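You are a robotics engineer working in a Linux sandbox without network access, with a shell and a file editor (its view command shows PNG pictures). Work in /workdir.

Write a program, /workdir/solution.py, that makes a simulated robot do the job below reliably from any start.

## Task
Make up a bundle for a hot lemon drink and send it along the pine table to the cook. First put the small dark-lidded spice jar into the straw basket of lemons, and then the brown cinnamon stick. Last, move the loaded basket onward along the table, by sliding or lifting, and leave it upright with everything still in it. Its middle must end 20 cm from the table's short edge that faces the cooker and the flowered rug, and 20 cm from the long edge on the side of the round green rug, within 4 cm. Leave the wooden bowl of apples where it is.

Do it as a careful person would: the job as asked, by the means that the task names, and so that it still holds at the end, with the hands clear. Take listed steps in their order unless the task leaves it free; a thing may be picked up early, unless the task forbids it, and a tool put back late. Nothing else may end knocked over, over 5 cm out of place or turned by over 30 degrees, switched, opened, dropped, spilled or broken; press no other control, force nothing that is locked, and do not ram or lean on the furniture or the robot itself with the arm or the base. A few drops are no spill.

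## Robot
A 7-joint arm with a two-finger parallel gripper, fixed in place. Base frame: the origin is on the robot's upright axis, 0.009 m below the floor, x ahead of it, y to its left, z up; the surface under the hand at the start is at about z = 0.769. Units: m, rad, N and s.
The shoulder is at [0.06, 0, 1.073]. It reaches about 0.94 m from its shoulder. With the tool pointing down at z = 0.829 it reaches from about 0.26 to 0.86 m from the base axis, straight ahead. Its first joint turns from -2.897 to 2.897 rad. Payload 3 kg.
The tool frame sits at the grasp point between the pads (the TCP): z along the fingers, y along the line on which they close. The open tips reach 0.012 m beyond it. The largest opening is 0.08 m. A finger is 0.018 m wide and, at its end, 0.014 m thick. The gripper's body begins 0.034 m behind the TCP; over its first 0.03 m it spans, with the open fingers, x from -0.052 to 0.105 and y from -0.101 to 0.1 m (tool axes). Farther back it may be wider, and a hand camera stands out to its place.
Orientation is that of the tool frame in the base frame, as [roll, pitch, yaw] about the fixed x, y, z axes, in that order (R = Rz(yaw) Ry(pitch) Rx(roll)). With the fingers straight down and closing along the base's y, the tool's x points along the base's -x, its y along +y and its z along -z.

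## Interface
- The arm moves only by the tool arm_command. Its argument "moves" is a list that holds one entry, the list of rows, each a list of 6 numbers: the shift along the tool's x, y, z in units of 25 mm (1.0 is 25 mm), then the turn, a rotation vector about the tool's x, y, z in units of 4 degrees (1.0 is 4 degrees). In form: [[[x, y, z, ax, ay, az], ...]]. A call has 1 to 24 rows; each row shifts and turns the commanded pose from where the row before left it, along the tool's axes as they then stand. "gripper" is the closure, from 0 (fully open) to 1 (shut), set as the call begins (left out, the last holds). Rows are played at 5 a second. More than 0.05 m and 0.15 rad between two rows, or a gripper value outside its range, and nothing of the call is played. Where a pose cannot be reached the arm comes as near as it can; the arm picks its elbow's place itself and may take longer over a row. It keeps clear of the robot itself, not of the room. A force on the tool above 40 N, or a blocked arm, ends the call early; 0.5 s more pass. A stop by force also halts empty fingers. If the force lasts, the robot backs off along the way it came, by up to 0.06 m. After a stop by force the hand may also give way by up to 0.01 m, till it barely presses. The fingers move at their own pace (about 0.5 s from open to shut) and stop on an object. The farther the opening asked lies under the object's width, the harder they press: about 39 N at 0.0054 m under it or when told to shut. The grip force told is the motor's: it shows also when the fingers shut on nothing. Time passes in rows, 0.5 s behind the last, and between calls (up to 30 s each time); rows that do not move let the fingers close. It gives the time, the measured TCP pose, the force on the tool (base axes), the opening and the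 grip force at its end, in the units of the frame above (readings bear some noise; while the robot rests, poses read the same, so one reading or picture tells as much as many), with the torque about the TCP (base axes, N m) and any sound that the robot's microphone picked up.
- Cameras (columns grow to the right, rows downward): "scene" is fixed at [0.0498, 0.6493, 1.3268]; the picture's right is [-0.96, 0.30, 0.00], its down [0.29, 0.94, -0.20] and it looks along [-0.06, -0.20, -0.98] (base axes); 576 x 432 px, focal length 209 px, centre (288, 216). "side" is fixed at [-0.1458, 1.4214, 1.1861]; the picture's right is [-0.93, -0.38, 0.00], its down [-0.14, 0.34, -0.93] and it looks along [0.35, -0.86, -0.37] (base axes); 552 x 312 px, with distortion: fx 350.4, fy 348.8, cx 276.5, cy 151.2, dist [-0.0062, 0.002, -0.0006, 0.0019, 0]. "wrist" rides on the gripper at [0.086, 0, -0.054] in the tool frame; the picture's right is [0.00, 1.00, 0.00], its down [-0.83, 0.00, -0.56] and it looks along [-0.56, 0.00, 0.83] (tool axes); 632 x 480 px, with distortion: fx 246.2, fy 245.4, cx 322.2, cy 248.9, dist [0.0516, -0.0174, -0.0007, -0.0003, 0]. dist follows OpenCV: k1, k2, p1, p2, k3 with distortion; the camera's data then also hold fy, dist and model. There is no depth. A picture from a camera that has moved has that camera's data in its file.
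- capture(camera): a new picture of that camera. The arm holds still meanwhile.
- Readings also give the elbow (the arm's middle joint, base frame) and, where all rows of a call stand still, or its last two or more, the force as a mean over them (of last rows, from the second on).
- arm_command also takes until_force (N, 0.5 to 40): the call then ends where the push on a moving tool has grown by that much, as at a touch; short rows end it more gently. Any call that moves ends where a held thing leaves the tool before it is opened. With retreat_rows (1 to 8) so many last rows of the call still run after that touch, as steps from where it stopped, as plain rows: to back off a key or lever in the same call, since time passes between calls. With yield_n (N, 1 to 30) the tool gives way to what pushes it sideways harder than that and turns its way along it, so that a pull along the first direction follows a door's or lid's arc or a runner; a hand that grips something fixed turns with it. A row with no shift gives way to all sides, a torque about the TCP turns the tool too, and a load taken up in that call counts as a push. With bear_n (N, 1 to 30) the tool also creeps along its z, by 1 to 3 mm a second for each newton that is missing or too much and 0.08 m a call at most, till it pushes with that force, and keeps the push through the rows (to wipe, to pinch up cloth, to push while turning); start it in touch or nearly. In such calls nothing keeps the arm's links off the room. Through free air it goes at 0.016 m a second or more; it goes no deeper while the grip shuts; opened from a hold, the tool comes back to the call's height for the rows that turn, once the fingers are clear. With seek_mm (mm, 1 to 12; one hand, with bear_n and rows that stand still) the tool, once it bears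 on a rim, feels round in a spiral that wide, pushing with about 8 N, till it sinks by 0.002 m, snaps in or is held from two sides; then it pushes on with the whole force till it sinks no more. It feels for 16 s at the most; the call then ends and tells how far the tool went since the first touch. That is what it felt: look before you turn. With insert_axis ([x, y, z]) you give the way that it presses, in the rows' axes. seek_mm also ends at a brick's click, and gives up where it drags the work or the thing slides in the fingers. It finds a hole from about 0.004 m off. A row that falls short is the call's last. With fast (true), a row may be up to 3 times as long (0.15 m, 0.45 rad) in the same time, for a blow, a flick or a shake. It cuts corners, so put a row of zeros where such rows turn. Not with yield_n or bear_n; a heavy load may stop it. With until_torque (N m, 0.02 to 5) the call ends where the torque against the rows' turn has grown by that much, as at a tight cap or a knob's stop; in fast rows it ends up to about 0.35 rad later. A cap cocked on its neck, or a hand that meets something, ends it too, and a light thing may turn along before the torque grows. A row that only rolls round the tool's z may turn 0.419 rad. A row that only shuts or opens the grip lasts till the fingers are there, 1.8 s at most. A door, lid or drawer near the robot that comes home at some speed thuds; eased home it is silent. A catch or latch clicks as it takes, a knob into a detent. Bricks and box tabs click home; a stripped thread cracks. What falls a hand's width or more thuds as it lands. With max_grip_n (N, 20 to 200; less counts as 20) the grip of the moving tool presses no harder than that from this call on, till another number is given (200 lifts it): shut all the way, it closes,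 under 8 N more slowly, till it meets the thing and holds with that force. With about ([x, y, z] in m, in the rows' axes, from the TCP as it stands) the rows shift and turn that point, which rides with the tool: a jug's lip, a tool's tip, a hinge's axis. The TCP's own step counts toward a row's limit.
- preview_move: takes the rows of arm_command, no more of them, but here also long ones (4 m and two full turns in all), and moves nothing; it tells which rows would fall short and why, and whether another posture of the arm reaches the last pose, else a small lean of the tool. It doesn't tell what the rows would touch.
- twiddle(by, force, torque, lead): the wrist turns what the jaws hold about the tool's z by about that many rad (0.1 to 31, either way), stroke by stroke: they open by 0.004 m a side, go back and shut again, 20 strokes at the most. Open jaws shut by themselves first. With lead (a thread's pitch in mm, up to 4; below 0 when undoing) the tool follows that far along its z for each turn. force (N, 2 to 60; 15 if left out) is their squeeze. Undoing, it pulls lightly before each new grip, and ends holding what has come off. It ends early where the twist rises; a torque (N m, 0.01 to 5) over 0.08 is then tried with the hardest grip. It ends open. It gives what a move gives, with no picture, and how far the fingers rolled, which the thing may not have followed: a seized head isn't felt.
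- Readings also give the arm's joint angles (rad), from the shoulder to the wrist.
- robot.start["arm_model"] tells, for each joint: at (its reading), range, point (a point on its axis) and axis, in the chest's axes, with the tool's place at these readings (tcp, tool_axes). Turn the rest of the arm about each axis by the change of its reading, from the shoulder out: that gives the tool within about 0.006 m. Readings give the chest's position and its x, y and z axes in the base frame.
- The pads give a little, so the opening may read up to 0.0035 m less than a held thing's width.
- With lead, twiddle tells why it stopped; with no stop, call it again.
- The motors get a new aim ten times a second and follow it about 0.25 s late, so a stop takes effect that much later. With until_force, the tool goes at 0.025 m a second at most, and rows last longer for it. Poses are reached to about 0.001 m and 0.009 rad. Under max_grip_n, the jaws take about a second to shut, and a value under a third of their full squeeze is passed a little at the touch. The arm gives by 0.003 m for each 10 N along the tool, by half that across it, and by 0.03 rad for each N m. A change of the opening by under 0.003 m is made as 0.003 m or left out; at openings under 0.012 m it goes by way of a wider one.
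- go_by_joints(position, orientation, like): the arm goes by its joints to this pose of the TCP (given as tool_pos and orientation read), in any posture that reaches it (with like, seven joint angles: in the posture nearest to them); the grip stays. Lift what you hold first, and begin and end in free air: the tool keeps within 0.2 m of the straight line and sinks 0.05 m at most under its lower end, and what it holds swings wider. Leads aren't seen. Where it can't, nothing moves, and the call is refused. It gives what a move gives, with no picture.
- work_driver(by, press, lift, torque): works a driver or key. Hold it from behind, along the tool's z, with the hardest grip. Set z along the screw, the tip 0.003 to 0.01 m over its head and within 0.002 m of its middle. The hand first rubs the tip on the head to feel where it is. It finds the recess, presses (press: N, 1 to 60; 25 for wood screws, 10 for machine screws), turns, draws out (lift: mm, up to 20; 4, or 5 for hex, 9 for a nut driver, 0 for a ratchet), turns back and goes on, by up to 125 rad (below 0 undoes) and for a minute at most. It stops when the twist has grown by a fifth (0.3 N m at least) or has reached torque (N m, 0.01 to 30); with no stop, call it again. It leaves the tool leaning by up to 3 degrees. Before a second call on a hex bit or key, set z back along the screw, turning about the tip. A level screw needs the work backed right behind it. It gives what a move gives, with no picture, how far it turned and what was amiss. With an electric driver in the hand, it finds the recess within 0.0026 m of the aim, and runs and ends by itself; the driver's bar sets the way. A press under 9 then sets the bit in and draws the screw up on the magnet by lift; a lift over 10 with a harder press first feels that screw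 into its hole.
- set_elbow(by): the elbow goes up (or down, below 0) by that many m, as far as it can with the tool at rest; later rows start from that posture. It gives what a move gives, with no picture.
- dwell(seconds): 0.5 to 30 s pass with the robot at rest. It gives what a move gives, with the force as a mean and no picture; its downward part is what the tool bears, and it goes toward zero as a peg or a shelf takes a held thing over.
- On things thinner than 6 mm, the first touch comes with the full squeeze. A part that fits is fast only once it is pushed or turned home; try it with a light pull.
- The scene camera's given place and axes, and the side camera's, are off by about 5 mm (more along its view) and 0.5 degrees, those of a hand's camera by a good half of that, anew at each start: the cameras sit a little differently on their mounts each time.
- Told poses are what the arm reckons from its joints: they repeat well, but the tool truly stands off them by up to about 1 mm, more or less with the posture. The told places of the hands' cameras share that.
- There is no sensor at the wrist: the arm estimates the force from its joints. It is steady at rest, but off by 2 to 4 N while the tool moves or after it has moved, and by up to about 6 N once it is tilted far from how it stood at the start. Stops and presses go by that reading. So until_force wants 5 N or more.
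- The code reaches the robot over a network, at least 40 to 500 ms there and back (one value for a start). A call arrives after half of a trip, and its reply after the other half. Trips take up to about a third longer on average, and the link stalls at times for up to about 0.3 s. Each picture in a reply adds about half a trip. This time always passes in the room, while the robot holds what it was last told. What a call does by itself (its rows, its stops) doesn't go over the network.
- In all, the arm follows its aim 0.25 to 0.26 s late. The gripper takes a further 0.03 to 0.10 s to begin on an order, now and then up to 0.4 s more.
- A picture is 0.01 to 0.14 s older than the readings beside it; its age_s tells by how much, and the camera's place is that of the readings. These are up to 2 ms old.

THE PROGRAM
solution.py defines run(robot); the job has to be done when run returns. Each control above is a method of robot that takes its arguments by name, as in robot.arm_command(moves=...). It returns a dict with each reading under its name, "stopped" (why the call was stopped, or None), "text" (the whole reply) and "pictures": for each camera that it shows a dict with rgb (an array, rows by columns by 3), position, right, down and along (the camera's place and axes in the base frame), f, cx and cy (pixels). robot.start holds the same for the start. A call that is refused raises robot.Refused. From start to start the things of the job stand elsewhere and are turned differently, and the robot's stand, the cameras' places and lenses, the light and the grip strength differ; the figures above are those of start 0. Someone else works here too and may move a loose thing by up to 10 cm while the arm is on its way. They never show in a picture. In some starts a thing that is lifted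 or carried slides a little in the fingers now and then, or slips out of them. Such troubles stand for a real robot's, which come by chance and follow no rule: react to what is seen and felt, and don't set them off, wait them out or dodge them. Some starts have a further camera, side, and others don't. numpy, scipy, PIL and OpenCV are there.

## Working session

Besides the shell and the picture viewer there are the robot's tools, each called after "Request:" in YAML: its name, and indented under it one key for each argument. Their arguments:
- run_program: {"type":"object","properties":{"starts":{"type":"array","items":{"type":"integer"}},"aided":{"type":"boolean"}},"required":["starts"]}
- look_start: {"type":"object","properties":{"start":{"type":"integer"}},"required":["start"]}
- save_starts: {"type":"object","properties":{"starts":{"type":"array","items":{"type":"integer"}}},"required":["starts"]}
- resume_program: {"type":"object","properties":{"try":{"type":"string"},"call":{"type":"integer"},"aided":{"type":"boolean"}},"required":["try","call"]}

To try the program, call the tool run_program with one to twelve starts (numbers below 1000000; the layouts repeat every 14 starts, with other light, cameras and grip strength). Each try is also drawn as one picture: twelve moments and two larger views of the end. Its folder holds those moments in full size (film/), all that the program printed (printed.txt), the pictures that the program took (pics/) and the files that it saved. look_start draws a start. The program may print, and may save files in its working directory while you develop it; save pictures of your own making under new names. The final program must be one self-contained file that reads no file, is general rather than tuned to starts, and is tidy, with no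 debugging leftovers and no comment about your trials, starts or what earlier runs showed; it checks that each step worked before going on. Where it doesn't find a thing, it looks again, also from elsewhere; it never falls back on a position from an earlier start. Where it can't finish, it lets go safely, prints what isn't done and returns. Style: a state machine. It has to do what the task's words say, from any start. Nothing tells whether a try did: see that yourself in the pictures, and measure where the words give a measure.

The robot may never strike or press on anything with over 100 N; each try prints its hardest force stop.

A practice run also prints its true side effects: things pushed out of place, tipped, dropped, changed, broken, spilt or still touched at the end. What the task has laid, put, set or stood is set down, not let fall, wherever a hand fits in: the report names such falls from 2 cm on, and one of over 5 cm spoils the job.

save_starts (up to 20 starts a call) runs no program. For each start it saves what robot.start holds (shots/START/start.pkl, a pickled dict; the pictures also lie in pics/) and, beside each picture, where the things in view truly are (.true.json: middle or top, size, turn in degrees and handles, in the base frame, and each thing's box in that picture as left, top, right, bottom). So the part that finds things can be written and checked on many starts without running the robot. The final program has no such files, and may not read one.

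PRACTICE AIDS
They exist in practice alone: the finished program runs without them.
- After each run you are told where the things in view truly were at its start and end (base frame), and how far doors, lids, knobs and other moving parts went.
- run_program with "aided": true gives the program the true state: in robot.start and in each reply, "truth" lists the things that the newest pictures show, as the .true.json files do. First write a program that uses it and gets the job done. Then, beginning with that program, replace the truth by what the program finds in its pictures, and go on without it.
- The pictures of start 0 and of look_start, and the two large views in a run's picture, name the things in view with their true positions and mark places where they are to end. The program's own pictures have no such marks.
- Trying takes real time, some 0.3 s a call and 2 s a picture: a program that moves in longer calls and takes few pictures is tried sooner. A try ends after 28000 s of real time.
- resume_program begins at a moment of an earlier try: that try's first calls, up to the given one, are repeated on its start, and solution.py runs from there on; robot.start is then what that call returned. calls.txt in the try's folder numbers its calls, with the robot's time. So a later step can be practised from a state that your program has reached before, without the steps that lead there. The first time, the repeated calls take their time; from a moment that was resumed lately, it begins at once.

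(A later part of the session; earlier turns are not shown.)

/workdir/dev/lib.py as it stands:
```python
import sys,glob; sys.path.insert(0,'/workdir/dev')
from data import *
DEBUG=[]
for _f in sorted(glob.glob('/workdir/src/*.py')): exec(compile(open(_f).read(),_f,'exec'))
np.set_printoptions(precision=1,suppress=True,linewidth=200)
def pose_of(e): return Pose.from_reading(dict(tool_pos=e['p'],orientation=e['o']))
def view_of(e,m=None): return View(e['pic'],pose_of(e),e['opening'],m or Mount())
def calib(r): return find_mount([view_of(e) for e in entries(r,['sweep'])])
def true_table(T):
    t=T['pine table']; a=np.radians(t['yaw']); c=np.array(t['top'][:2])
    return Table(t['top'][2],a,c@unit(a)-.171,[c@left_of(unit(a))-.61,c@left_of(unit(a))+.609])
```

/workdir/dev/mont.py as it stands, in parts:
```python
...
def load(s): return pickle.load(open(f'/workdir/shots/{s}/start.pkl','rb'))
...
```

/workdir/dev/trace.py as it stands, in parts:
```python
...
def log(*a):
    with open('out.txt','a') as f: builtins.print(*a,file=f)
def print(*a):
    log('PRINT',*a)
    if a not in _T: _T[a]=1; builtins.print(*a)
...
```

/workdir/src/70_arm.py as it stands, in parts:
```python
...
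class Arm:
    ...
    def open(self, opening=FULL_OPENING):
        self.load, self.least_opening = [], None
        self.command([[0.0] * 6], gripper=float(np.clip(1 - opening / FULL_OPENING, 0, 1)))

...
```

```bash
cd /workdir && cat src/20_view.py src/30_table.py
```

```text
# ------------------------------------------------------------------ pictures


@dataclass
class Mount:
    """Corrections for the wrist camera: of its place, in the tool's axes, and of its colours."""

    offset: np.ndarray = field(default_factory=lambda: np.zeros(3))
    gain: np.ndarray = field(default_factory=lambda: np.ones(3))


class View:
    """A wrist picture with its camera model. `clear` is false where the hand is in the way."""

    def __init__(self, picture, pose, opening, mount, load=()):
        self.pose = pose
        self.position = np.array(picture["position"], float) + pose.matrix @ mount.offset
        self.axes = np.array([picture["right"], picture["down"], picture["along"]], float)
        self.focal = np.array([picture["f"], picture.get("fy", picture["f"])], float)
        self.middle = np.array([picture["cx"], picture["cy"]], float)
        self.dist = np.array(picture.get("dist", np.zeros(5)), float)
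        self.rgb = blur(picture["rgb"] * mount.gain, 0.7)
        self.clear = np.ones(self.rgb.shape[:2], bool)
        for part in (finger(-1, opening, 0.003), finger(1, opening, 0.003), PALM, *load):
            self.clear &= ~self.outline(pose.place(part))

    def project(self, points):
        local = (points - self.position) @ self.axes.T
        flat = local[..., :2] / np.maximum(local[..., 2:], 0.01)
        r2 = np.minimum((flat**2).sum(axis=-1, keepdims=True), 3.0)
        return flat * (1 + self.dist[0] * r2 + self.dist[1] * r2**2) * self.focal + self.middle

    def rays(self, pixels):
        """Directions through the pixels, scaled to a depth of one."""
        seen = ((np.asarray(pixels, float) - self.middle) / self.focal).reshape(-1, 1, 2)
        return at(cv2.undistortPoints(seen, np.eye(3), self.dist)[:, 0], 1.0) @ self.axes

    def spot(self, pixel, z):
        """The point at height z that a pixel shows."""
        ray = self.rays(pixel)[0]
        return self.position + ray * (z - self.position[2]) / min(ray[2], -1e-3)

    def shows(self, point):
        column, row = np.round(self.project(point)).astype(int)
        rows, columns = self.clear.shape
        return 0 <= row < rows and 0 <= column < columns and self.clear[row, column]

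    def outline(self, points):
        """The pixels that a convex body with these corners covers."""
        hull = cv2.convexHull(np.round(self.project(points) * 8).astype(np.int32))
        return cv2.fillConvexPoly(np.zeros(self.clear.shape, np.uint8), hull, 1, shift=3) > 0

    def flatten(self, grid, z, hiding=()):
        """The picture as it falls on the grid at height z, and where nothing hides that plane."""
        clear = self.clear.copy()
        for body in hiding:
            clear &= ~self.outline(np.maximum(body.corners(0.004), [-np.inf, -np.inf, z]))
        pixels = self.project(at(grid.xy, z)).astype(np.float32)
        rgb = cv2.remap(self.rgb, pixels, None, cv2.INTER_LINEAR, borderMode=cv2.BORDER_REPLICATE)
        return rgb, cv2.remap(clear.astype(np.uint8), pixels, None, cv2.INTER_NEAREST) > 0


def redness(rgb):
    return np.log((rgb[..., 0] + 2) / (rgb[..., 1] + 2))


def blueness(rgb):
    return (rgb[..., 2] + 2) / (rgb[..., 1] + 2)


def lightness(rgb):
    return np.log(rgb[..., 1] + 5)


def is_wood(rgb):
    return (redness(rgb) > -0.08) & (redness(rgb) < 0.6) & (blueness(rgb) < 0.88)


def is_teak(rgb):
    return redness(rgb) > 0.56


def is_lemon(rgb):
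    return (redness(rgb) < 0.33) & (blueness(rgb) < 0.42) & (rgb[..., 1] > 50)


def is_glint(rgb):
    return (redness(rgb) < 0.06) & (rgb[..., 1] > 110)


def is_lid(rgb, most=-0.06):
    return (redness(rgb) < most) & (blueness(rgb) > 0.55) & (rgb[..., 1] < 130)


def is_jar(rgb, least=0.72):
    return (redness(rgb) < 0.35) & (blueness(rgb) > least + 0.15 * (rgb[..., 1] > 130))


def is_rug_green(rgb):
    return (redness(rgb) < 0.13) & (blueness(rgb) < 0.72)


def tidy(mask, size):
    """The mask without specks and threads thinner than `size` cells."""
    disc = cv2.getStructuringElement(cv2.MORPH_ELLIPSE, (size, size))
    return cv2.morphologyEx(mask.astype(np.uint8), cv2.MORPH_OPEN, disc) > 0


def patches(mask, least=1):
    """The connected parts of a mask that have at least so many cells, largest first."""
    labels, _ = ndimage.label(mask)
    sizes = np.bincount(labels.ravel())[1:]
    return [labels == i + 1 for i in np.argsort(-sizes)[:30] if sizes[i] >= least]


def centroid(mask):
    """The middle of a patch in a picture, as column and row."""
    return np.array(ndimage.center_of_mass(mask))[::-1]


def crossing(sightings):
    """The point nearest to the rays through a pixel of each view, and how far they miss it."""
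    rays = [view.rays(pixel)[0] for view, pixel in sightings]
    across = np.array([np.eye(3) - np.outer(ray, ray) / (ray @ ray) for ray in rays])
    aside = np.array([each @ view.position for each, (view, _) in zip(across, sightings)])
    point = np.linalg.lstsq(across.sum(axis=0), aside.sum(axis=0), rcond=None)[0]
    return point, np.median(length(across @ point - aside))


def vote(views, grid, z, test):
    """Per cell, the share of the views that see it in which it passes the colour test."""
    flats = [view.flatten(grid, z) for view in views]
    passed = np.sum([test(rgb) & valid for rgb, valid in flats], axis=0)
    return passed / np.maximum(np.sum([valid for _, valid in flats], axis=0), 1)


def overlay(views, grid, z):
    """The mean of the views on the grid at height z; nan where none shows it."""
    flats = [view.flatten(grid, z) for view in views]
    count = np.sum([valid for _, valid in flats], axis=0)[..., None]
    total = np.sum([rgb * valid[..., None] for rgb, valid in flats], axis=0)
    return np.where(count > 0, total / np.maximum(count, 1), np.nan)


def find_mount(views):
    """Calibrate the camera on the open pads, which are grey and stay dark in all views."""
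    view, pose = views[-1], views[-1].pose
    brightest = np.max([each.rgb.max(axis=-1) for each in views], axis=0)
    usual = np.median([each.rgb for each in views], axis=0)
    centres, greys = [], []
    for side in (-0.5, 0.5):
        expected = view.project(pose.place(PADS_MIDDLE + [0, side * PADS_APART, 0]))
        left, top = np.round(expected).astype(int) - 65
        window = np.s_[top:top + 131, left:left + 131]
        dark = tidy(brightest[window] < 1.35 * blur(brightest[window], 12).min(), 7)
        for pad in patches(dark, 1400)[:1]:
            greys.append(usual[window][pad])
            if pad.sum() < 3400:
                centres.append(centroid(ndimage.binary_fill_holes(pad)) + [left, top])
    mount = Mount()
    if greys:
        grey = np.concatenate(greys)
        lit = grey.sum(axis=1) > np.median(grey.sum(axis=1))
        mount.gain = PAD_GREY / np.median(grey[lit], axis=0)
    if len(centres) == 2:
        rays = view.rays(centres)
        seen = view.position + rays.mean(axis=0) * PADS_APART / length(rays[1] - rays[0])
        mount.offset = PADS_MIDDLE - (seen - pose.position) @ pose.matrix
    return mount


# ------------------------------------------------------------------ the table


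@dataclass
class Table:
    """The top: `near` is its long edge along `across`, `ends` its short edges along `along`."""

    z: float
    angle: float
    near: float
    ends: list

    @property
    def across(self):
        return unit(self.angle)

    @property
    def along(self):
        return left_of(self.across)

    @property
    def middle(self):
        return self.point(0.35, np.mean(self.ends))

    def point(self, inset, station):
        return (self.near + inset) * self.across + station * self.along

    def grid(self, step):
        return Grid(self.middle, np.ptp(self.ends) / 2, step, self.angle)

    def inset(self, xy):
        return xy @ self.across - self.near

    def end_margin(self, xy):
        return np.minimum(xy @ self.along - self.ends[0], self.ends[1] - xy @ self.along)

    def margin(self, xy):
        """How far a point lies inside the part of the top that the arm works on."""
        inset = self.inset(xy)
        return np.minimum(np.minimum(inset, 0.65 - inset), self.end_margin(xy))


def agreement(views, grid, z):
    """Per cell, how alike the views' fine patterns are at height z, and how much they differ."""
    total = squares = count = wood = 0.0
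    for view in views:
        rgb, valid = view.flatten(grid, z)
        shade = lightness(rgb)
        detail = (masked_blur(shade, valid, 0.7) - masked_blur(shade, valid, 3)) * valid
        total, squares = total + detail, squares + detail**2
        count, wood = count + valid, wood + (is_wood(rgb) & valid)
    shared = count > 1
    power = masked_blur(squares / np.maximum(count, 1), shared, 3)
    common = masked_blur((total**2 - squares) / np.maximum(count * (count - 1), 1), shared, 3)
    usable = shared & (wood > 0.7 * count)
    difference = np.sqrt(np.maximum(power - common, 0))
    return common / (power + 1e-6) * usable, np.where(usable, difference, 1.0)


def find_height(views, grid, z):
    """The height near z at which the wood grain of all views coincides."""
    for step in (3 * grid.step, 0.5 * grid.step):
        heights = z + step * np.arange(-4, 5)
        scores = [(np.maximum(agreement(views, grid, h)[0], 0) ** 2).sum() for h in heights]
        z = heights[np.argmax(scores)]
    return z


def fit_edge(views, z, middle, outward, half):
    """The straight edge near `middle`: a point on it and its outward angle, or None."""
    run = np.linspace(-half, half, 60)
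    offsets, slopes = np.arange(-0.03, 0.051, 0.002), np.arange(-0.09, 0.091, 0.003)
    depth = offsets[:, None, None] + slopes[None, :, None] * run
    normal = unit(outward)
    points = middle + run[:, None] * left_of(normal) + depth[..., None] * normal
    grid = Grid(middle, half + 0.02, 0.002, outward)
    total = count = 0.0
    for view in views:
        rgb, valid = view.flatten(grid, z)
        valid = ndimage.binary_erosion(valid, iterations=4)
        change = ndimage.gaussian_filter(np.log(rgb + 20), (1.5, 3, 0), order=(1, 0, 0))
        total, count = total + change * valid[..., None], count + valid
    strength = grid.read(length(total) / np.maximum(count, 1), points)
    score = np.sqrt(strength).mean(axis=-1) ** 2
    i, j = np.unravel_index(score.argmax(), score.shape)
    if score[i, j] < max(0.012, 2.5 * np.median(score[:5])):
        return None
    return middle + offsets[i] * normal, outward - np.arctan(slopes[j])


def find_table(views):
    """The table top with the edges that the views show; an unseen short edge is None."""
    centre = np.mean([view.position[:2] + 0.4 * view.axes[2, :2] for view in views], axis=0)
    z = find_height(views, Grid(centre, 0.5, 0.004), ROUGH_TABLE_Z)
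    grid = Grid(centre, 0.95, 0.004)
    alike, difference = agreement(views, grid, z)
    sure = alike > 0.5
    if sure.sum() * grid.step**2 < 0.03:
        return None
    parts = patches(tidy(difference < 2 * np.percentile(difference[sure], 40), 7), 300)
    parts = [part for part in parts if alike[part].mean() > 0.3]
    if not parts or parts[0].sum() * grid.step**2 < 0.05:
        return None
    top = np.any([part for part in parts if part.sum() > 0.15 * parts[0].sum()], axis=0)

    # The grain runs along the table, so the shade changes fastest across it.
    doubled = 0j
    for view in views:
        rgb, valid = view.flatten(grid, z)
        dx, dy = np.gradient(lightness(rgb))
        change = (dx + 1j * dy)[top & ndimage.binary_erosion(valid, iterations=2)]
        doubled += (change**2 / (abs(change) + 1e-6)).sum()
    cells = grid.xy[top]
    angle = np.angle(doubled) / 2
    if cells.mean(axis=0) @ unit(angle) < 0:
        angle += np.pi

    table = Table(z, angle, np.percentile(cells @ unit(angle), 1) - 0.015, [None, None])
    first, last = np.percentile(cells[table.inset(cells) < 0.08] @ table.along, [3, 97])
    middle = table.point(0, (first + last) / 2)
    edge = fit_edge(views, z, middle, angle + np.pi, max((last - first) / 2, 0.1))
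    if edge is None:
        return None
    table.angle = wrap(edge[1] + np.pi)
    table.near = edge[0] @ table.across
    stations = cells[table.inset(cells) < 0.25] @ table.along
    for i, (side, share) in enumerate(((-1, 0.3), (1, 99.7))):
        station = np.percentile(stations, share) + side * 0.02
        beyond = at(table.point(0.16, station + side * 0.06), z)
        edge = fit_edge(views, z, table.point(0.16, station), table.angle + side * np.pi / 2, 0.11)
        if edge is not None and sum(view.shows(beyond) for view in views) > 1:
            table.ends[i] = edge[0] @ table.along
    return table


def find_goal(views, table):
    """Where the basket is to end, judged by the two rugs; None if they don't show."""
    grid = Grid(table.point(-0.3, np.mean(table.ends)), 1.7, 0.008)
    inset, station = table.inset(grid.xy), grid.xy @ table.along
    green = pattern = count = 0.0
    for view in views:
        rgb, valid = view.flatten(grid, 0.0)
        crossing = grid.xy + (view.position[:2] - grid.xy) * table.z / view.position[2]
        valid &= np.minimum(table.inset(crossing), table.end_margin(crossing)) < -0.03
        valid &= table.inset(crossing) < 0.25
        shade = lightness(rgb)
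        pattern = pattern + abs(shade - masked_blur(shade, valid, 4)) * valid
        green, count = green + (is_rug_green(blur(rgb, 2)) & valid), count + valid
    seen = count > 0
    green = tidy(green > count / 2, 9)
    flowered = tidy((masked_blur(pattern / np.maximum(count, 1), seen, 5) > 0.11) & seen, 15)
    beyond = flowered & ~green & (inset > -0.2)
    areas = [(beyond & (side * (station - end) > 0.1)).sum() * grid.step**2
             for side, end in zip((-1, 1), table.ends)]
    DEBUG.append((areas,(green & (inset < 0)).sum() * grid.step**2))
    if (green & (inset < 0)).sum() * grid.step**2 < 0.03 or max(areas) < 0.03 + 2 * min(areas):
        return None
    if areas[1] > areas[0]:
        return table.point(GOAL_INSET, table.ends[1] - GOAL_INSET)
    return table.point(GOAL_INSET, table.ends[0] + GOAL_INSET)
```

```bash
cd /workdir && sed -n 244,310p runs/023_start148/out.txt | cut -c1-230; python - <<'E'
import json
L=json.load(open('runs/023_start148/log.json'))
for i in range(46,60):
    print(i,[(t['name'][:6],t['centre'],t['yaw'],t['tilt']) for t in L[i]['truth'] if t['name'][:4] in ('cinn','wood')])
E
```

```text
      #151 12  Pose([ 0.1898 -0.3486  0.918 ] y53 tw78 l0) F [0.1, -0.6, -1.4] q [-1.1  2.8 -0.7  0.7] o 0.0096 19.6  
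      #152 17  Pose([ 0.3267 -0.4801  0.9177] y-9 tw7 l0) F [-0.3, -0.2, -0.4] q [-1.1  2.2  0.6  0.8] o 0.0096 18.8  
PRINT STAGED drop stick
      #153 1 {'gripper': 0.12499999999999989} Pose([ 0.3266 -0.4801  0.9177] y-9 tw7 l0) F [0.1, -0.6, 0.4] q [-1.1  2.2  0.6  0.8] o 0.0703 0.0  
      #154 4  Pose([ 0.3266 -0.4801  0.9177] y-9 tw7 l0) F [0.1, -0.6, 0.4] q [-1.1  2.2  0.6  0.8] o 0.0703 0.1  
PRINT STOW_STICK: staged.
STATE RECOVER 226.0
      #155 4  Pose([ 0.3269 -0.4801  0.9675] y-9 tw7 l0) F [-0.9, -0.7, -0.7] q [-1.2  2.2  0.4  0.9] o 0.0703 0.1  
STATE TAKE_STOCK 227.4
      #156 1 {'gripper': 0.0} Pose([ 0.3266 -0.4803  0.9674] y-9 tw7 l0) F [-0.7, -0.6, -0.8] q [-1.2  2.2  0.4  0.9] o 0.0799 0.0  
      #157 7  Pose([ 0.4162 -0.5843  0.9579] y-56 tw-42 l0) F [-0.7, 1.2, -1.2] q [-1.   1.6  0.7  1.2] o 0.0799 0.1  
      #158 PIC 48 
      #159 2  Pose([ 0.4752 -0.5435  0.9581] y-55 tw-48 l0) F [-1.1, -0.5, -0.3] q [-1.   1.6  0.7  1.2] o 0.0799 0.1  
      #160 PIC 49 
    find_jar Rod([ 0.4682 -0.5763  0.8081] h0 t0 L0.085) [0.8783] 0.0s
    find_basket Dish([ 0.4573 -0.5819] r0.115) [0.8468] 0.2s
    find_jar Rod([ 0.4682 -0.5763  0.8081] h0 t0 L0.085) [0.8783] 0.0s
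STATE FIND_STICK 231.8
      #161 5  Pose([ 0.2871 -0.4796  0.9573] y-61 tw-41 l0) F [0.1, 0.1, -0.6] q [-1.4  2.2  0.6  0.9] o 0.0799 0.1  
      #162 PIC 50 
      #163 2  Pose([ 0.3485 -0.4451  0.9576] y-61 tw-49 l0) F [-1.7, 0.0, 0.5] q [-1.4  2.2  0.7  0.9] o 0.0799 0.2  
      #164 PIC 51 
    find_stick Rod([ 0.4014 -0.4442  0.7635] h65 t90 L0.085) [[0.2236, 0.04025], [0.1902, 0.05022]] 1.0s
      #165 2  Pose([ 0.3601 -0.4506  0.9567] y-53 tw-41 l0) F [-0.7, -0.1, -1.0] q [-1.3  2.2  0.6  0.9] o 0.0799 0.0  
      #166 PIC 52 
      #167 2  Pose([ 0.4179 -0.406   0.9573] y-53 tw-49 l0) F [-1.1, -0.2, -0.7] q [-1.3  2.2  0.6  0.9] o 0.0799 0.1  
      #168 PIC 53 
    find_stick Rod([ 0.4014 -0.4448  0.7635] h65 t90 L0.086) [[0.2023, 0.03758], [0.206, 0.05218]] 1.0s
STATE TAKE_STICK 241.1
    reachable [None, None]  0.0s
    reaches True  0.0s
    reachable [Pose([ 0.4152 -0.4156  0.7746] y43 tw47 l6), 0.04]  0.0s
      #170 1 {'gripper': 0.5} Pose([ 0.4183 -0.4061  0.9572] y-53 tw-49 l0) F [-0.9, -0.6, -0.3] q [-1.3  2.2  0.6  0.9] o 0.0399 0.0  
      #171 16  Pose([ 0.421  -0.4103  0.8549] y43 tw46 l5) F [-0.2, -0.4, 0.0] q [-0.8  2.2  0.5  0.6] o 0.0399 0.1  
      #172 17 {'until_force': 7} Pose([ 0.415  -0.4148  0.7761] y43 tw47 l6) F [0.7, 0.3, -1.1] q [-0.6  2.2  0.6  0.5] o 0.0399 0.0  
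      #173 2 {'gripper': 1.0, 'max_grip_n': 20} Pose([ 0.415  -0.4149  0.776 ] y43 tw47 l6) F [0.7, 0.3, -1.1] q [-0.6  2.2  0.6  0.5] o 0.0092 18.7  
      #174 14  Pose([ 0.4651 -0.3699  0.7755] y42 tw39 l6) F [-4.8, -3.4, 1.7] q [-0.6  2.2  0.6  0.5] o 0.0092 18.8  
      #175 1 {'gripper': 0.5} Pose([ 0.4651 -0.3696  0.7755] y42 tw39 l5) F [-0.3, 0.3, -1.2] q [-0.6  2.2  0.6  0.5] o 0.0403 0.1  
STATE FIND_STICK 261.1
      #176 6  Pose([ 0.4684 -0.3671  0.9177] y43 tw40 l6) F [0.6, 0.1, -0.8] q [-1.   2.2  0.3  0.7] o 0.0403 0.1  
      #177 1 {'gripper': 0.0} Pose([ 0.4683 -0.3673  0.9176] y42 tw39 l6) F [0.5, -0.1, -0.5] q [-1.   2.2  0.3  0.7] o 0.0799 0.1  
      #178 13  Pose([ 0.4134 -0.4081  0.9572] y-45 tw-41 l0) F [0.8, 0.2, -1.5] q [-1.3  2.2  0.6  0.9] o 0.0799 0.2  
      #179 PIC 54 [('clov', [0.471, -0.577, 0.807], 151.0, 0), ('stra', [0.461, -0.579, 0.784], -46.0, 0), ('cinn', [0.431, -0.402, 0.766], 134.0, 180)]
      #180 2  Pose([ 0.4646 -0.3583  0.9575] y-45 tw-49 l0) F [-1.3, -0.4, -0.2] q [-1.3  2.2  0.6  0.9] o 0.0799 0.0  
      #181 PIC 55 [('clov', [0.471, -0.577, 0.807], 151.0, 0), ('stra', [0.461, -0.579, 0.784], -46.0, 0), ('cinn', [0.431, -0.402, 0.766], 134.0, 180)]
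    find_stick Rod([ 0.4287 -0.4026  0.7635] h44 t90 L0.085) [[0.4721, 0.05887], [0.3696, 0.05415]] 1.0s
STATE TAKE_STICK 268.6
    reaches True  0.0s
    reachable [Pose([ 0.408  -0.4226  0.773 ] y44 tw50 l0), 0.036]  0.0s
      #183 1 {'gripper': 0.55} Pose([ 0.4647 -0.3583  0.9574] y-45 tw-49 l0) F [-0.5, -0.6, -0.4] q [-1.3  2.2  0.6  0.9] o 0.036 0.0  
      #184 16  Pose([ 0.4086 -0.4235  0.8025] y44 tw50 l0) F [1.2, -1.6, -0.1] q [-0.7  2.2  0.7  0.6] o 0.036 0.1  
      #185 PIC 56 [('clov', [0.471, -0.577, 0.807], 151.0, 0), ('stra', [0.461, -0.579, 0.784], -46.0, 0), ('cinn', [0.431, -0.402, 0.766], 134.0, 180)]
    stick_stays True [[0.4536 0.4469 0.465  0.4715 0.4901 0.4767 0.473  0.4723 0.4571]] 0.0s
      #186 6 {'until_force': 7} Pose([ 0.4074 -0.4224  0.7752] y44 tw50 l0) F [-0.1, -0.6, -0.6] q [-0.6  2.2  0.8  0.5] o 0.036 0.1 stopped in row 6: the force on the tool changed by as much as was asked; the commanded pose now l
      #187 1  Pose([ 0.4072 -0.4219  0.779 ] y44 tw50 l0) F [-0.5, -0.2, -1.4] q [-0.6  2.2  0.8  0.6] o 0.036 0.1  
      #188 4 {'until_force': 7} Pose([ 0.4085 -0.4227  0.775 ] y44 tw49 l0) F [-3.1, 1.6, 4.5] q [-0.6  2.2  0.8  0.5] o 0.036 0.0  
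      #189 PIC 57 [('clov', [0.471, -0.578, 0.807], 151.0, 0), ('stra', [0.461, -0.579, 0.784], -46.0, 0), ('cinn', [0.431, -0.402, 0.766], 134.0, 180)]
    stick_stays True [[0.4817 0.4897 0.489  0.4667 0.4724 0.4843 0.4795 0.4648 0.4456]] 0.0s
      #190 2 {'gripper': 1.0, 'max_grip_n': 20} Pose([ 0.409  -0.4235  0.7749] y44 tw50 l1) F [-1.3, 0.1, 4.8] q [-0.6  2.2  0.8  0.5] o 0.0096 20.3  
STATE STOW_STICK 283.2
    plan_stick Pose([ 0.3953 -0.6239  0.778 ] y52 tw69 l0) [0.001838] 0.4s
      #191 11  Pose([ 0.4092 -0.4234  0.9162] y44 tw50 l0) F [-1.0, -0.2, -0.5] q [-0.9  2.2  0.4  0.8] o 0.0096 19.3  
      #192 12  Pose([ 0.3943 -0.6245  0.8688] y52 tw69 l0) F [0.2, 0.3, -1.6] q [-0.7  1.5  0.6  1. ] o 0.0096 19.8  
      #193 PIC 58 [('clov', [0.471, -0.578, 0.807], 151.0, 0), ('stra', [0.461, -0.579, 0.784], -46.0, 0), ('cinn', [0.413, -0.601, 0.86], 142.0, 179)]
    find_basket Dish([ 0.4604 -0.5804] r0.116) [0.6424] 0.2s
      #194 17 {'until_force': 7} Pose([ 0.3955 -0.6232  0.7843] y52 tw69 l0) F [-0.7, -1.2, 2.9] q [-0.6  1.5  0.7  0.9] o 0.0092 19.6  
      #195 7 {'until_force': 7} Pose([ 0.3959 -0.6236  0.7845] y52 tw69 l0) F [-0.4, -0.7, 0.3] q [-0.6  1.5  0.7  0.9] o 0.0092 20.3 stopped in row 2: the force on the tool changed by as much as was asked; the commanded pose now 
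46 [('cinnam', [0.178, -0.295, 0.766], -36.0, 0)]
47 [('cinnam', [0.178, -0.295, 0.766], -36.0, 0)]
48 []
49 []
50 []
51 []
52 []
53 []
54 [('cinnam', [0.431, -0.402, 0.766], 134.0, 180)]
55 [('cinnam', [0.431, -0.402, 0.766], 134.0, 180)]
56 [('cinnam', [0.431, -0.402, 0.766], 134.0, 180)]
57 [('cinnam', [0.431, -0.402, 0.766], 134.0, 180)]
58 [('cinnam', [0.413, -0.601, 0.86], 142.0, 179)]
59 [('cinnam', [0.414, -0.6, 0.77], 142.0, 180)]
```

```bash
cd /workdir && grep -n "" runs/023_start151/out.txt | sed -n 100,200p | cut -c1-200 | grep -v "find_\(bowl\|basket\)" | head -90
```

```text
100:STATE FIND_JAR 97.1
101:      #63 9  Pose([0.6114 0.2399 0.9577] y27 tw-42 l0) F [-0.7, -1.0, 0.5] q [-0.2  2.   0.1  0.9] o 0.0801 0.0  
102:      #64 PIC 22 [('clov', [0.618, 0.285, 0.803], -69.0, 0), ('stra', [0.578, 0.548, 0.786], 48.0, 0), ('cinn', [0.323, 0.311, 0.767], -44.0, 0)]
103:      #65 2  Pose([0.5809 0.3046 0.9583] y27 tw-48 l0) F [1.1, -0.7, 2.4] q [-0.1  2.   0.   0.9] o 0.0801 0.0  
104:      #66 PIC 23 [('clov', [0.618, 0.285, 0.803], -69.0, 0), ('stra', [0.578, 0.548, 0.786], 48.0, 0), ('cinn', [0.323, 0.311, 0.767], -44.0, 0)]
105:    find_jar Rod([0.6157 0.2833 0.8036] h0 t0 L0.085) [0.7637] 0.0s
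106:STATE TAKE_JAR 103.0
107:    reaches True  0.0s
108:    reachable [Pose([0.6157 0.2833 0.825 ] y27 tw-45 l0), 0.08]  0.0s
109:      #68 4  Pose([0.6159 0.2831 0.8746] y27 tw-45 l0) F [-0.1, -1.0, 2.2] q [-0.1  1.9  0.1  0.7] o 0.0801 0.1  
110:      #69 PIC 24 [('clov', [0.616, 0.336, 0.803], -69.0, 0), ('stra', [0.578, 0.548, 0.786], 48.0, 0), ('cinn', [0.323, 0.311, 0.767], -44.0, 0)]
111:    jar_stays False [0] 0.0s
112:STATE FIND_JAR 105.7
113:      #70 2  Pose([0.6155 0.2839 0.9175] y27 tw-45 l0) F [-1.1, -1.9, 0.5] q [-0.2  1.9  0.1  0.8] o 0.0801 0.1  
114:      #71 2  Pose([0.6137 0.2417 0.9585] y27 tw-41 l0) F [0.7, -1.0, 1.2] q [-0.2  2.   0.1  0.9] o 0.0801 0.0  
115:      #72 PIC 25 [('clov', [0.616, 0.336, 0.803], -69.0, 0), ('stra', [0.578, 0.548, 0.786], 48.0, 0), ('cinn', [0.323, 0.311, 0.767], -44.0, 0)]
116:      #73 2  Pose([0.5817 0.3064 0.9585] y27 tw-49 l0) F [0.5, -1.1, 1.5] q [-0.1  2.   0.   0.9] o 0.0801 0.0  
117:      #74 PIC 26 [('clov', [0.616, 0.336, 0.803], -69.0, 0), ('stra', [0.578, 0.548, 0.786], 48.0, 0), ('cinn', [0.323, 0.311, 0.767], -44.0, 0)]
118:    find_jar Rod([0.6137 0.3341 0.8032] h0 t0 L0.085) [0.7736] 0.0s
119:      #75 1  Pose([0.6159 0.293  0.9574] y31 tw-42 l0) F [-0.3, -2.4, 0.5] q [-0.1  1.9  0.1  0.9] o 0.0801 0.1  
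120:      #76 PIC 27 [('clov', [0.616, 0.336, 0.803], -69.0, 0), ('stra', [0.578, 0.548, 0.786], 48.0, 0), ('cinn', [0.323, 0.311, 0.767], -44.0, 0)]
121:      #77 2  Pose([0.577  0.3545 0.9587] y31 tw-48 l0) F [0.5, -1.4, 2.1] q [-0.1  1.9  0.   0.9] o 0.0801 0.1  
122:      #78 PIC 28 [('clov', [0.616, 0.336, 0.803], -69.0, 0), ('stra', [0.578, 0.548, 0.786], 48.0, 0), ('cinn', [0.323, 0.311, 0.767], -44.0, 0)]
123:    find_jar Rod([0.6133 0.3338 0.8046] h0 t0 L0.085) [0.7577] 0.0s
124:STATE TAKE_JAR 114.0
125:    reaches True  0.0s
126:    reachable [Pose([0.6133 0.3338 0.825 ] y31 tw-45 l0), 0.08]  0.0s
127:      #80 4  Pose([0.6137 0.3339 0.8741] y31 tw-45 l0) F [0.0, -0.7, 2.4] q [-0.1  1.8  0.1  0.8] o 0.0801 0.0  
128:      #81 PIC 29 [('clov', [0.616, 0.336, 0.803], -69.0, 0), ('stra', [0.578, 0.548, 0.786], 48.0, 0), ('cinn', [0.323, 0.311, 0.767], -44.0, 0)]
129:    jar_stays True [0.8784] 0.0s
130:      #82 10 {'until_force': 7} Pose([0.6137 0.3347 0.8252] y31 tw-45 l0) F [0.3, -1.0, 1.6] q [-0.1  1.8  0.1  0.7] o 0.0801 0.1  
131:      #83 2 {'gripper': 1.0, 'max_grip_n': 20} Pose([0.6138 0.3348 0.8253] y31 tw-45 l0) F [0.2, -0.8, 1.6] q [-0.1  1.8  0.1  0.7] o 0.0432 18.1  
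132:      #84 2 {'gripper': 1.0, 'max_grip_n': 200} Pose([0.6138 0.3348 0.8253] y31 tw-45 l0) F [0.2, -0.7, 1.6] q [-0.1  1.8  0.1  0.7] o 0.0432 44.7  
133:STATE STOW_JAR 124.6
134:    plan_jar [[0.5874 0.5486], 0.002739]  0.5s
135:      #85 7  Pose([0.6137 0.3343 0.9188] y31 tw-45 l0) F [-0.5, 0.0, 0.4] q [-0.1  1.8  0.1  0.8] o 0.0432 44.8  
136:      #86 23  Pose([0.178  0.5935 0.9193] y-19 tw-143 l0) F [0.5, -1.6, 0.1] q [0.  2.  0.  0.8] o 0.0432 45.1  
137:      #87 7  Pose([0.1775 0.5925 0.926 ] y-20 tw-144 l36) F [1.9, -2.1, -0.6] q [-1.   2.3 -0.2  0. ] o 0.0432 44.7  
138:      #88 2  Pose([0.1776 0.5925 0.926 ] y-20 tw-144 l36) F [2.0, -2.2, -0.6] q [-1.   2.3 -0.2  0. ] o 0.0432 45.5  
139:PRINT STOW_JAR: the arm fell short of its aim.
140:STATE RECOVER 136.2
141:    open_spot [0.6032 0.1938]  0.0s
142:      #89 3  Pose([0.1776 0.5922 0.9173] y-20 tw-144 l36) F [2.4, -1.6, 0.6] q [-1.   2.3 -0.2 -0. ] o 0.0432 45.1  
143:      #90 24  Pose([0.1767 0.5914 0.9176] y-20 tw-144 l36) F [1.8, -1.5, 0.5] q [-1.   2.4 -0.2 -0. ] o 0.0432 44.8  
144:      #91 16 {'until_force': 7} Pose([0.1769 0.5911 0.906 ] y-20 tw-144 l36) F [2.3, -3.3, 0.4] q [-0.9  2.3 -0.1 -0. ] o 0.0432 44.9  
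145:      #92 1 {'gripper': 0.26} Pose([0.1768 0.5911 0.9062] y-20 tw-144 l36) F [2.3, -3.5, 1.9] q [-0.9  2.3 -0.1 -0. ] o 0.0591 0.1  
146:      #93 4  Pose([0.1758 0.5902 0.9077] y-20 tw-144 l36) F [1.9, -3.6, 2.7] q [-0.9  2.4 -0.1 -0. ] o 0.0591 0.0  
147:      #94 9  Pose([0.1757 0.5908 1.0431] y-20 tw-143 l36) F [1.9, -1.4, 0.5] q [-1.5  2.3 -0.3  0.3] o 0.0591 0.1  
148:      #95 JOINTS Pose([0.2816 0.3924 1.25  ] y60 tw-45 l0) [1.028, -0.337, 0.024, 1.97, 0.003, 1.506, -0.003] None
149:STATE TAKE_STOCK 148.9
150:      #96 1 {'gripper': 0.0} Pose([0.2817 0.3924 1.2499] y60 tw-45 l0) F [0.6, -0.7, 2.1] q [0.  2.  0.  1.5] o 0.0801 0.1  
151:      #97 11  Pose([0.5882 0.5036 0.9577] y47 tw-42 l1) F [0.5, -0.9, 0.6] q [-0.1  1.4  0.1  1.1] o 0.0801 0.1  
152:      #98 PIC 30 [('clov', [0.236, 0.552, 0.783], -139.0, 90), ('stra', [0.578, 0.548, 0.786], 48.0, 0), ('cinn', [0.323, 0.311, 0.767], -44.0, 0)]
153:      #99 2  Pose([0.5372 0.5529 0.9568] y47 tw-48 l0) F [0.7, -1.3, 1.2] q [-0.1  1.4  0.1  1.1] o 0.0801 0.1  
154:      #100 PIC 31 [('clov', [0.236, 0.552, 0.783], -139.0, 90), ('stra', [0.578, 0.548, 0.786], 48.0, 0), ('cinn', [0.323, 0.311, 0.767], -44.0, 0)]
155:    find_jar None  0.1s
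157:    find_jar None  0.1s
158:    plan_jar [[0.5854 0.5486], 0.002859]  0.4s
159:STATE FIND_JAR 155.1
160:      #101 9  Pose([0.2095 0.568  0.9574] y78 tw-42 l0) F [1.1, -1.1, 1.3] q [ 0.2  2.1 -0.1  0.8] o 0.0801 0.1  
161:      #102 PIC 32 [('clov', [0.236, 0.552, 0.783], -139.0, 90), ('stra', [0.578, 0.548, 0.786], 48.0, 0), ('cinn', [0.323, 0.311, 0.767], -44.0, 0)]
162:      #103 2  Pose([0.1384 0.5809 0.9588] y79 tw-49 l0) F [0.8, -1.4, 1.8] q [ 0.2  2.1 -0.1  0.8] o 0.0801 0.1  
163:      #104 PIC 33 [('clov', [0.236, 0.552, 0.783], -139.0, 90), ('stra', [0.578, 0.548, 0.786], 48.0, 0), ('cinn', [0.323, 0.311, 0.767], -44.0, 0)]
164:    find_jar Rod([0.238  0.5462 0.78  ] h-53 t90 L0.085) [0.9015, 0.891, 0.8467] 1.1s
165:      #105 4  Pose([0.2666 0.5177 0.9576] y72 tw-41 l0) F [0.2, -1.2, 1.1] q [ 0.1  2.2 -0.   0.8] o 0.0801 0.1  
166:      #106 PIC 34 [('clov', [0.236, 0.552, 0.783], -139.0, 90), ('stra', [0.578, 0.548, 0.786], 48.0, 0), ('cinn', [0.323, 0.311, 0.767], -44.0, 0)]
167:      #107 2  Pose([0.1975 0.5371 0.9587] y72 tw-49 l0) F [0.2, -0.8, 3.0] q [ 0.2  2.2 -0.   0.8] o 0.0801 0.1  
168:      #108 PIC 35 [('clov', [0.236, 0.552, 0.783], -139.0, 90), ('stra', [0.578, 0.548, 0.786], 48.0, 0), ('cinn', [0.323, 0.311, 0.767], -44.0, 0)]
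169:    find_jar Rod([0.2349 0.5488 0.78  ] h-45 t90 L0.085) [0.911, 0.8837, 0.754] 0.6s
170:STATE STAND_JAR_UP 166.1
171:    reachable [None, None]  0.0s
172:    reaches True  0.0s
173:    reachable [Pose([0.1751 0.5488 0.7751] y0 tw-123 l6), 0.002402]  0.0s
174:      #110 1 {'gripper': 0.9699747468305833} Pose([0.1978 0.5371 0.9587] y72 tw-49 l0) F [0.1, -0.7, 2.3] q [ 0.2  2.2 -0.   0.8] o 0.0024 0.1  
175:      #111 13  Pose([0.1835 0.5495 0.8552] y-0 tw-122 l6) F [-0.8, -1.7, 0.5] q [0.1 2.2 0.1 0.6] o 0.0024 0.1  
176:      #112 17 {'until_force': 7} Pose([0.1756 0.5489 0.7753] y-0 tw-123 l6) F [0.7, -0.7, 2.1] q [0.  2.1 0.2 0.5] o 0.0024 0.0  
177:      #113 15  Pose([0.244  0.5485 0.7767] y1 tw-116 l5) F [-3.4, -1.7, 2.6] q [0.  2.1 0.2 0.5] o 0.0024 0.1  
178:      #114 1 {'gripper': 0.9699747468305833} Pose([0.244  0.5485 0.7767] y1 tw-116 l5) F [-3.3, -1.9, 2.8] q [0.  2.1 0.2 0.5] o 0.0024 0.0  
179:STATE FIND_JAR 183.0
180:      #115 6  Pose([0.2457 0.5508 0.9167] y-0 tw-116 l6) F [-0.6, -2.5, 2.4] q [0.  2.1 0.1 0.8] o 0.0024 0.1  
181:      #116 1 {'gripper': 0.0} Pose([0.2457 0.5509 0.9168] y-0 tw-116 l6) F [-0.6, -2.5, 2.3] q [0.  2.1 0.1 0.8] o 0.0801 0.1  
182:      #117 10  Pose([0.3291 0.5148 0.9583] y66 tw-41 l0) F [1.9, -0.7, 1.0] q [ 0.1  2.1 -0.   0.8] o 0.0801 0.0  
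183:      #118 PIC 36 [('clov', [0.279, 0.564, 0.782], -159.0, 90), ('stra', [0.578, 0.548, 0.786], 48.0, 0), ('cinn', [0.323, 0.311, 0.767], -44.0, 0)]
184:      #119 2  Pose([0.264  0.546  0.9577] y65 tw-49 l0) F [1.3, -1.5, 3.0] q [ 0.1  2.1 -0.   0.8] o 0.0801 0.0  
185:      #120 PIC 37 [('clov', [0.279, 0.564, 0.782], -159.0, 90), ('stra', [0.578, 0.548, 0.786], 48.0, 0), ('cinn', [0.323, 0.311, 0.767], -44.0, 0)]
186:    find_jar Rod([0.2781 0.5593 0.78  ] h-68 t90 L0.085) [0.9372, 0.9107, 0.8264] 0.6s
187:STATE STAND_JAR_UP 191.9
188:    reachable [None, None]  0.0s
189:    reachable [None, None]  0.0s
190:PRINT STAND_JAR_UP: the hand can't get at the thing.
```

```bash
cd /workdir && cat dev/tr.py; cat dev/slips.py; cat dev/sum.py; cat dev/ds.py; cat dev/lint.py; cd dev; python slips.py 2>&1 | tail -70 | cut -c1-200
```

```text
from ds import *
E=run_entries('/workdir/runs/012_start5'); e=E[-1]; tt=e['table']; V=[view_of(x,e['m']) for x in E[-2:]]
jar=find_jar(V,tt); b=find_basket(V,tt,jar); bowl=e['bowl']; bowl.radius=.138; bowl.foot=.069
rng=np.random.default_rng(0); ims=[]
for kind in('stick','jar'):
    im=np.full((500,700,3),255,np.uint8); px=lambda p:(int(350-(p-(b.centre+bowl.centre)/2)@tt.along*900),int(480-tt.inset(p)*900)); n=Counter()
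    for d in(b,bowl): cv2.circle(im,px(d.centre),int(d.radius*900),(0,0,0))
    while sum(n.values())<160:
        c=tt.point(rng.uniform(.15,.42),bowl.centre@tt.along+rng.uniform(-.45,.2)); r,L=(.006,.082) if kind=='stick' else (.022,.085)
        rod=Rod(at(c,tt.z+r),at(unit(rng.uniform(0,6.3)),0),L,r); pts=np.array([rod.from_end(x) for x in np.linspace(0,L,5)]); gap=min(d.distance(pts).min() for d in(b,bowl))
        if gap<r or gap>.09 or length(c-b.centre)<.11: continue
        k=0 if ranked(stick_grasps(rod,tt) if kind=='stick' else fallen_jar_grasps(rod),[bowl,b]) else 1 if ranked(rake_poses(rod,tt,[bowl,b]),[bowl,b]) else 2
        n[k]+=1; cv2.line(im,px(pts[0,:2]),px(pts[-1,:2]),[(0,170,0),(255,120,0),(0,0,255)][k],1+(k==2))
    print(kind,n); ims.append(im)
side=cv2.imread('start0/pics/000_side.png'); cv2.imwrite('tmp/a.png',np.hstack(ims))
import sys,glob,re,numpy as np
for d in sorted(glob.glob('/workdir/runs/0*')):
    try: L=open(d+'/out.txt').read().split('\n')
    except: continue
    b=None; st=None; g=None
    for i,l in enumerate(L):
        m=re.match(r'STATE (\w+)',l)
        if m: st=m.group(1)
        m=re.search(r"'stra', \[([^\]]+)\]",l)
        if m: b=np.array(m.group(1).split(','),float)
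        m=re.search(r'Pose\(\[([^\]]+)\]',l)
        if m and l.strip().startswith('#'):
            p=np.array(m.group(1).split(),float)
            if "'gripper': 1.0, 'max" in l: g=p; rows=0; continue
            if 'left the tool' in l:
                r=int(re.search(r'in row (\d+)',l).group(1))
                print(d.split('/')[-1],st,'from basket %.3f'%np.linalg.norm(p[:2]-b[:2]),'from grasp %.3f up %.3f'%(np.linalg.norm(p[:2]-g[:2]),p[2]-g[2]))
import sys,glob,json,re,numpy as np
for d in sorted(sum([glob.glob('/workdir/runs/%s_*'%a) for a in sys.argv[1:]],[]),key=lambda r:(r.split('/')[-1][:3],int(r.split('start')[1]))):
    o=open(d+'/out.txt').read(); L=json.load(open(d+'/log.json'))
    ab={'SURVEY':'S','GAUGE_TABLE':'G','TAKE_STOCK':'.','MAKE_ROOM':'R','FIND_JAR':'j','STAND_JAR_UP':'U','TAKE_JAR':'J','STOW_JAR':'>','FIND_STICK':'k','TAKE_STICK':'K','STOW_STICK':'>','SLIDE_BASKET':'B','RECOVER':'!'}
    s=d.split('/')[-1]+' '+''.join(ab.get(x,'('+x+')') for x in re.findall(r'STATE (\w+)',o))
    T={}
    for e in L:
        for t in e['truth']: T.setdefault(t['name'][:4],[]).append(t)
    if T:
        t=T['pine'][0]; a=np.radians(t['yaw']); u=np.array([np.cos(a),np.sin(a)]); v=np.array([-u[1],u[0]]); g=np.array(t['top'][:2])+.029*u+.409*v
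        f=lambda x:'(%d,%d)'%(round(x@u*1e3),round(x@v*1e3))
        h=re.findall(r'find_height ([\d.]+)',o); gs=re.findall(r'find_goal \[\s*([-\d.]+)\s+([-\d.]+)',o)
        if h: s+=' dz %s'%[round((float(x)-t['top'][2])*1e3,1) for x in h[-2:]]
        if gs: s+=' goal'+f(np.array(gs[-1],float)-g)
        s+=' basket'+f(np.array(T['stra'][-1]['centre'][:2])-g)+' turn %d'%(T['stra'][-1]['yaw']-T['stra'][0]['yaw'])
        if 'teak' in T: s+=' bowl'+f(np.array(T['teak'][-1]['centre'][:2])-T['teak'][0]['centre'][:2])
        for n in('clov','cinn'): s+=' %s foot %d t%s'%(n,round((T[n][-1]['foot_top_z'][0]-t['top'][2])*1e3),T[n][-1]['tilt'])
    print(s,'down',re.findall(r'set_down ([-\d.e]+)',o))
from lib import *
import re
def run_entries(d):
    log=json.load(open(d+'/log.json')); fs=sorted(glob.glob(d+'/pics/*wrist.png') or glob.glob(d+'/*wrist.png'),key=lambda f:int(os.path.basename(f).split('_')[0]))[1:]
    if len(fs)!=len(log): return []
    T={}
    for e in log[::-1]:
        for t in e['truth']: T[t['name']]=t
    for e,f in zip(log,fs):
        e['file']=f; e['pic']=pic(f); T=dict(T,**{t['name']:t for t in e['truth']}); e['T']=T; e['names']={t['name'] for t in e['seen']}
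    m=find_mount([view_of(e) for e in log[:3]])
    for e in log:
        e['m']=m; T=e['T']; tt=e['table']=true_table(T); tt.near-=.004; tt.ends=[tt.ends[0]+.006,tt.ends[1]-.006]
        e['bowl']=Dish(tt.point(.399,tt.ends[1]-.505),tt.z,.137,.096,BOWL_RIM,BOWL_TOP)
        b=T['straw basket']; e['basket']=Dish(np.array(b['centre'][:2]),tt.z,.118,.097,RIM_HEIGHT,LEMON_TOP)
        j=T['cloves jar']; e['jar']=Rod(np.array(j['centre']),UP,JAR_LENGTH,JAR_RADIUS if j['tilt']<10 else .05)
    return log
DIRS=sorted(glob.glob('/workdir/data/*'))+[d for d in sorted(glob.glob('/workdir/runs/*')) if os.path.exists(d+'/log.json') and int(d.split('/')[-1][:3])>5]
import ast,builtins,re,glob
src=''.join(open(f).read() for f in sorted(glob.glob('/workdir/src/*.py'))); t=ast.parse(src)
defined=set(dir(builtins))|{'DEBUG'}; attrs=set(); used=set(); uattr=set()
for n in ast.walk(t):
    if isinstance(n,(ast.FunctionDef,ast.ClassDef)): defined.add(n.name); attrs.add(n.name)
    elif isinstance(n,ast.arg): defined.add(n.arg)
    elif isinstance(n,ast.alias): defined.add(n.asname or n.name)
    elif isinstance(n,ast.ExceptHandler) and n.name: defined.add(n.name)
    elif isinstance(n,ast.Name):
        if isinstance(n.ctx,ast.Store): defined.add(n.id); attrs.add(n.id)
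        else: used.add(n.id)
    elif isinstance(n,ast.Attribute):
        if isinstance(n.ctx,ast.Store): attrs.add(n.attr)
        else: uattr.add(n.attr)
print('undefined',used-defined,{a for a in re.findall(r'\b(?:self|arm|State|basket|table|jar|stick|pose|view)\.(\w+)',src) if a not in attrs})
states={s.lower() for s in re.findall(r'(\w+) = auto',src)}
print('unused',defined-set(dir(builtins))-used-uattr-states-{'_','__init__'})
010_start0 STOW_STICK from basket 0.252 from grasp 0.248 up 0.144
010_start0 STOW_STICK from basket 0.288 from grasp 0.001 up 0.059
011_start0 STOW_STICK from basket 0.246 from grasp 0.299 up 0.144
012_start10 STOW_STICK from basket 0.320 from grasp 0.070 up 0.144
012_start10 STOW_STICK from basket 0.150 from grasp 0.217 up 0.144
012_start5 STOW_JAR from basket 0.282 from grasp 0.001 up 0.093
013_start5 STOW_STICK from basket 0.353 from grasp 0.139 up 0.144
013_start5 STOW_STICK from basket 0.214 from grasp 0.189 up 0.145
018_start109 STOW_JAR from basket 0.117 from grasp 0.149 up 0.094
018_start109 STOW_JAR from basket 0.322 from grasp 0.000 up 0.086
018_start109 STAND_JAR_UP from basket 0.229 from grasp 0.001 up 0.046
018_start109 STAND_JAR_UP from basket 0.253 from grasp 0.000 up 0.092
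018_start119 STOW_JAR from basket 0.337 from grasp 0.001 up 0.074
018_start119 STOW_STICK from basket 0.241 from grasp 0.258 up 0.144
018_start119 STOW_STICK from basket 0.318 from grasp 0.000 up 0.045
020_start129 STOW_STICK from basket 0.182 from grasp 0.269 up 0.144
020_start132 STOW_JAR from basket 0.338 from grasp 0.001 up 0.084
020_start133 STOW_STICK from basket 0.399 from grasp 0.074 up 0.145
021_start137 RECOVER from basket 0.280 from grasp 0.282 up 0.144
021_start138 STOW_STICK from basket 0.289 from grasp 0.001 up 0.144
022_start143 STOW_STICK from basket 0.191 from grasp 0.285 up 0.145
022_start143 STOW_STICK from basket 0.182 from grasp 0.035 up 0.145
023_start148 STOW_STICK from basket 0.377 from grasp 0.040 up 0.097
023_start149 STAND_JAR_UP from basket 0.212 from grasp 0.000 up 0.045
023_start150 STAND_JAR_UP from basket 0.210 from grasp 0.000 up 0.063
023_start152 STAND_JAR_UP from basket 0.299 from grasp 0.000 up 0.046
023_start152 STAND_JAR_UP from basket 0.334 from grasp 0.001 up 0.067
```

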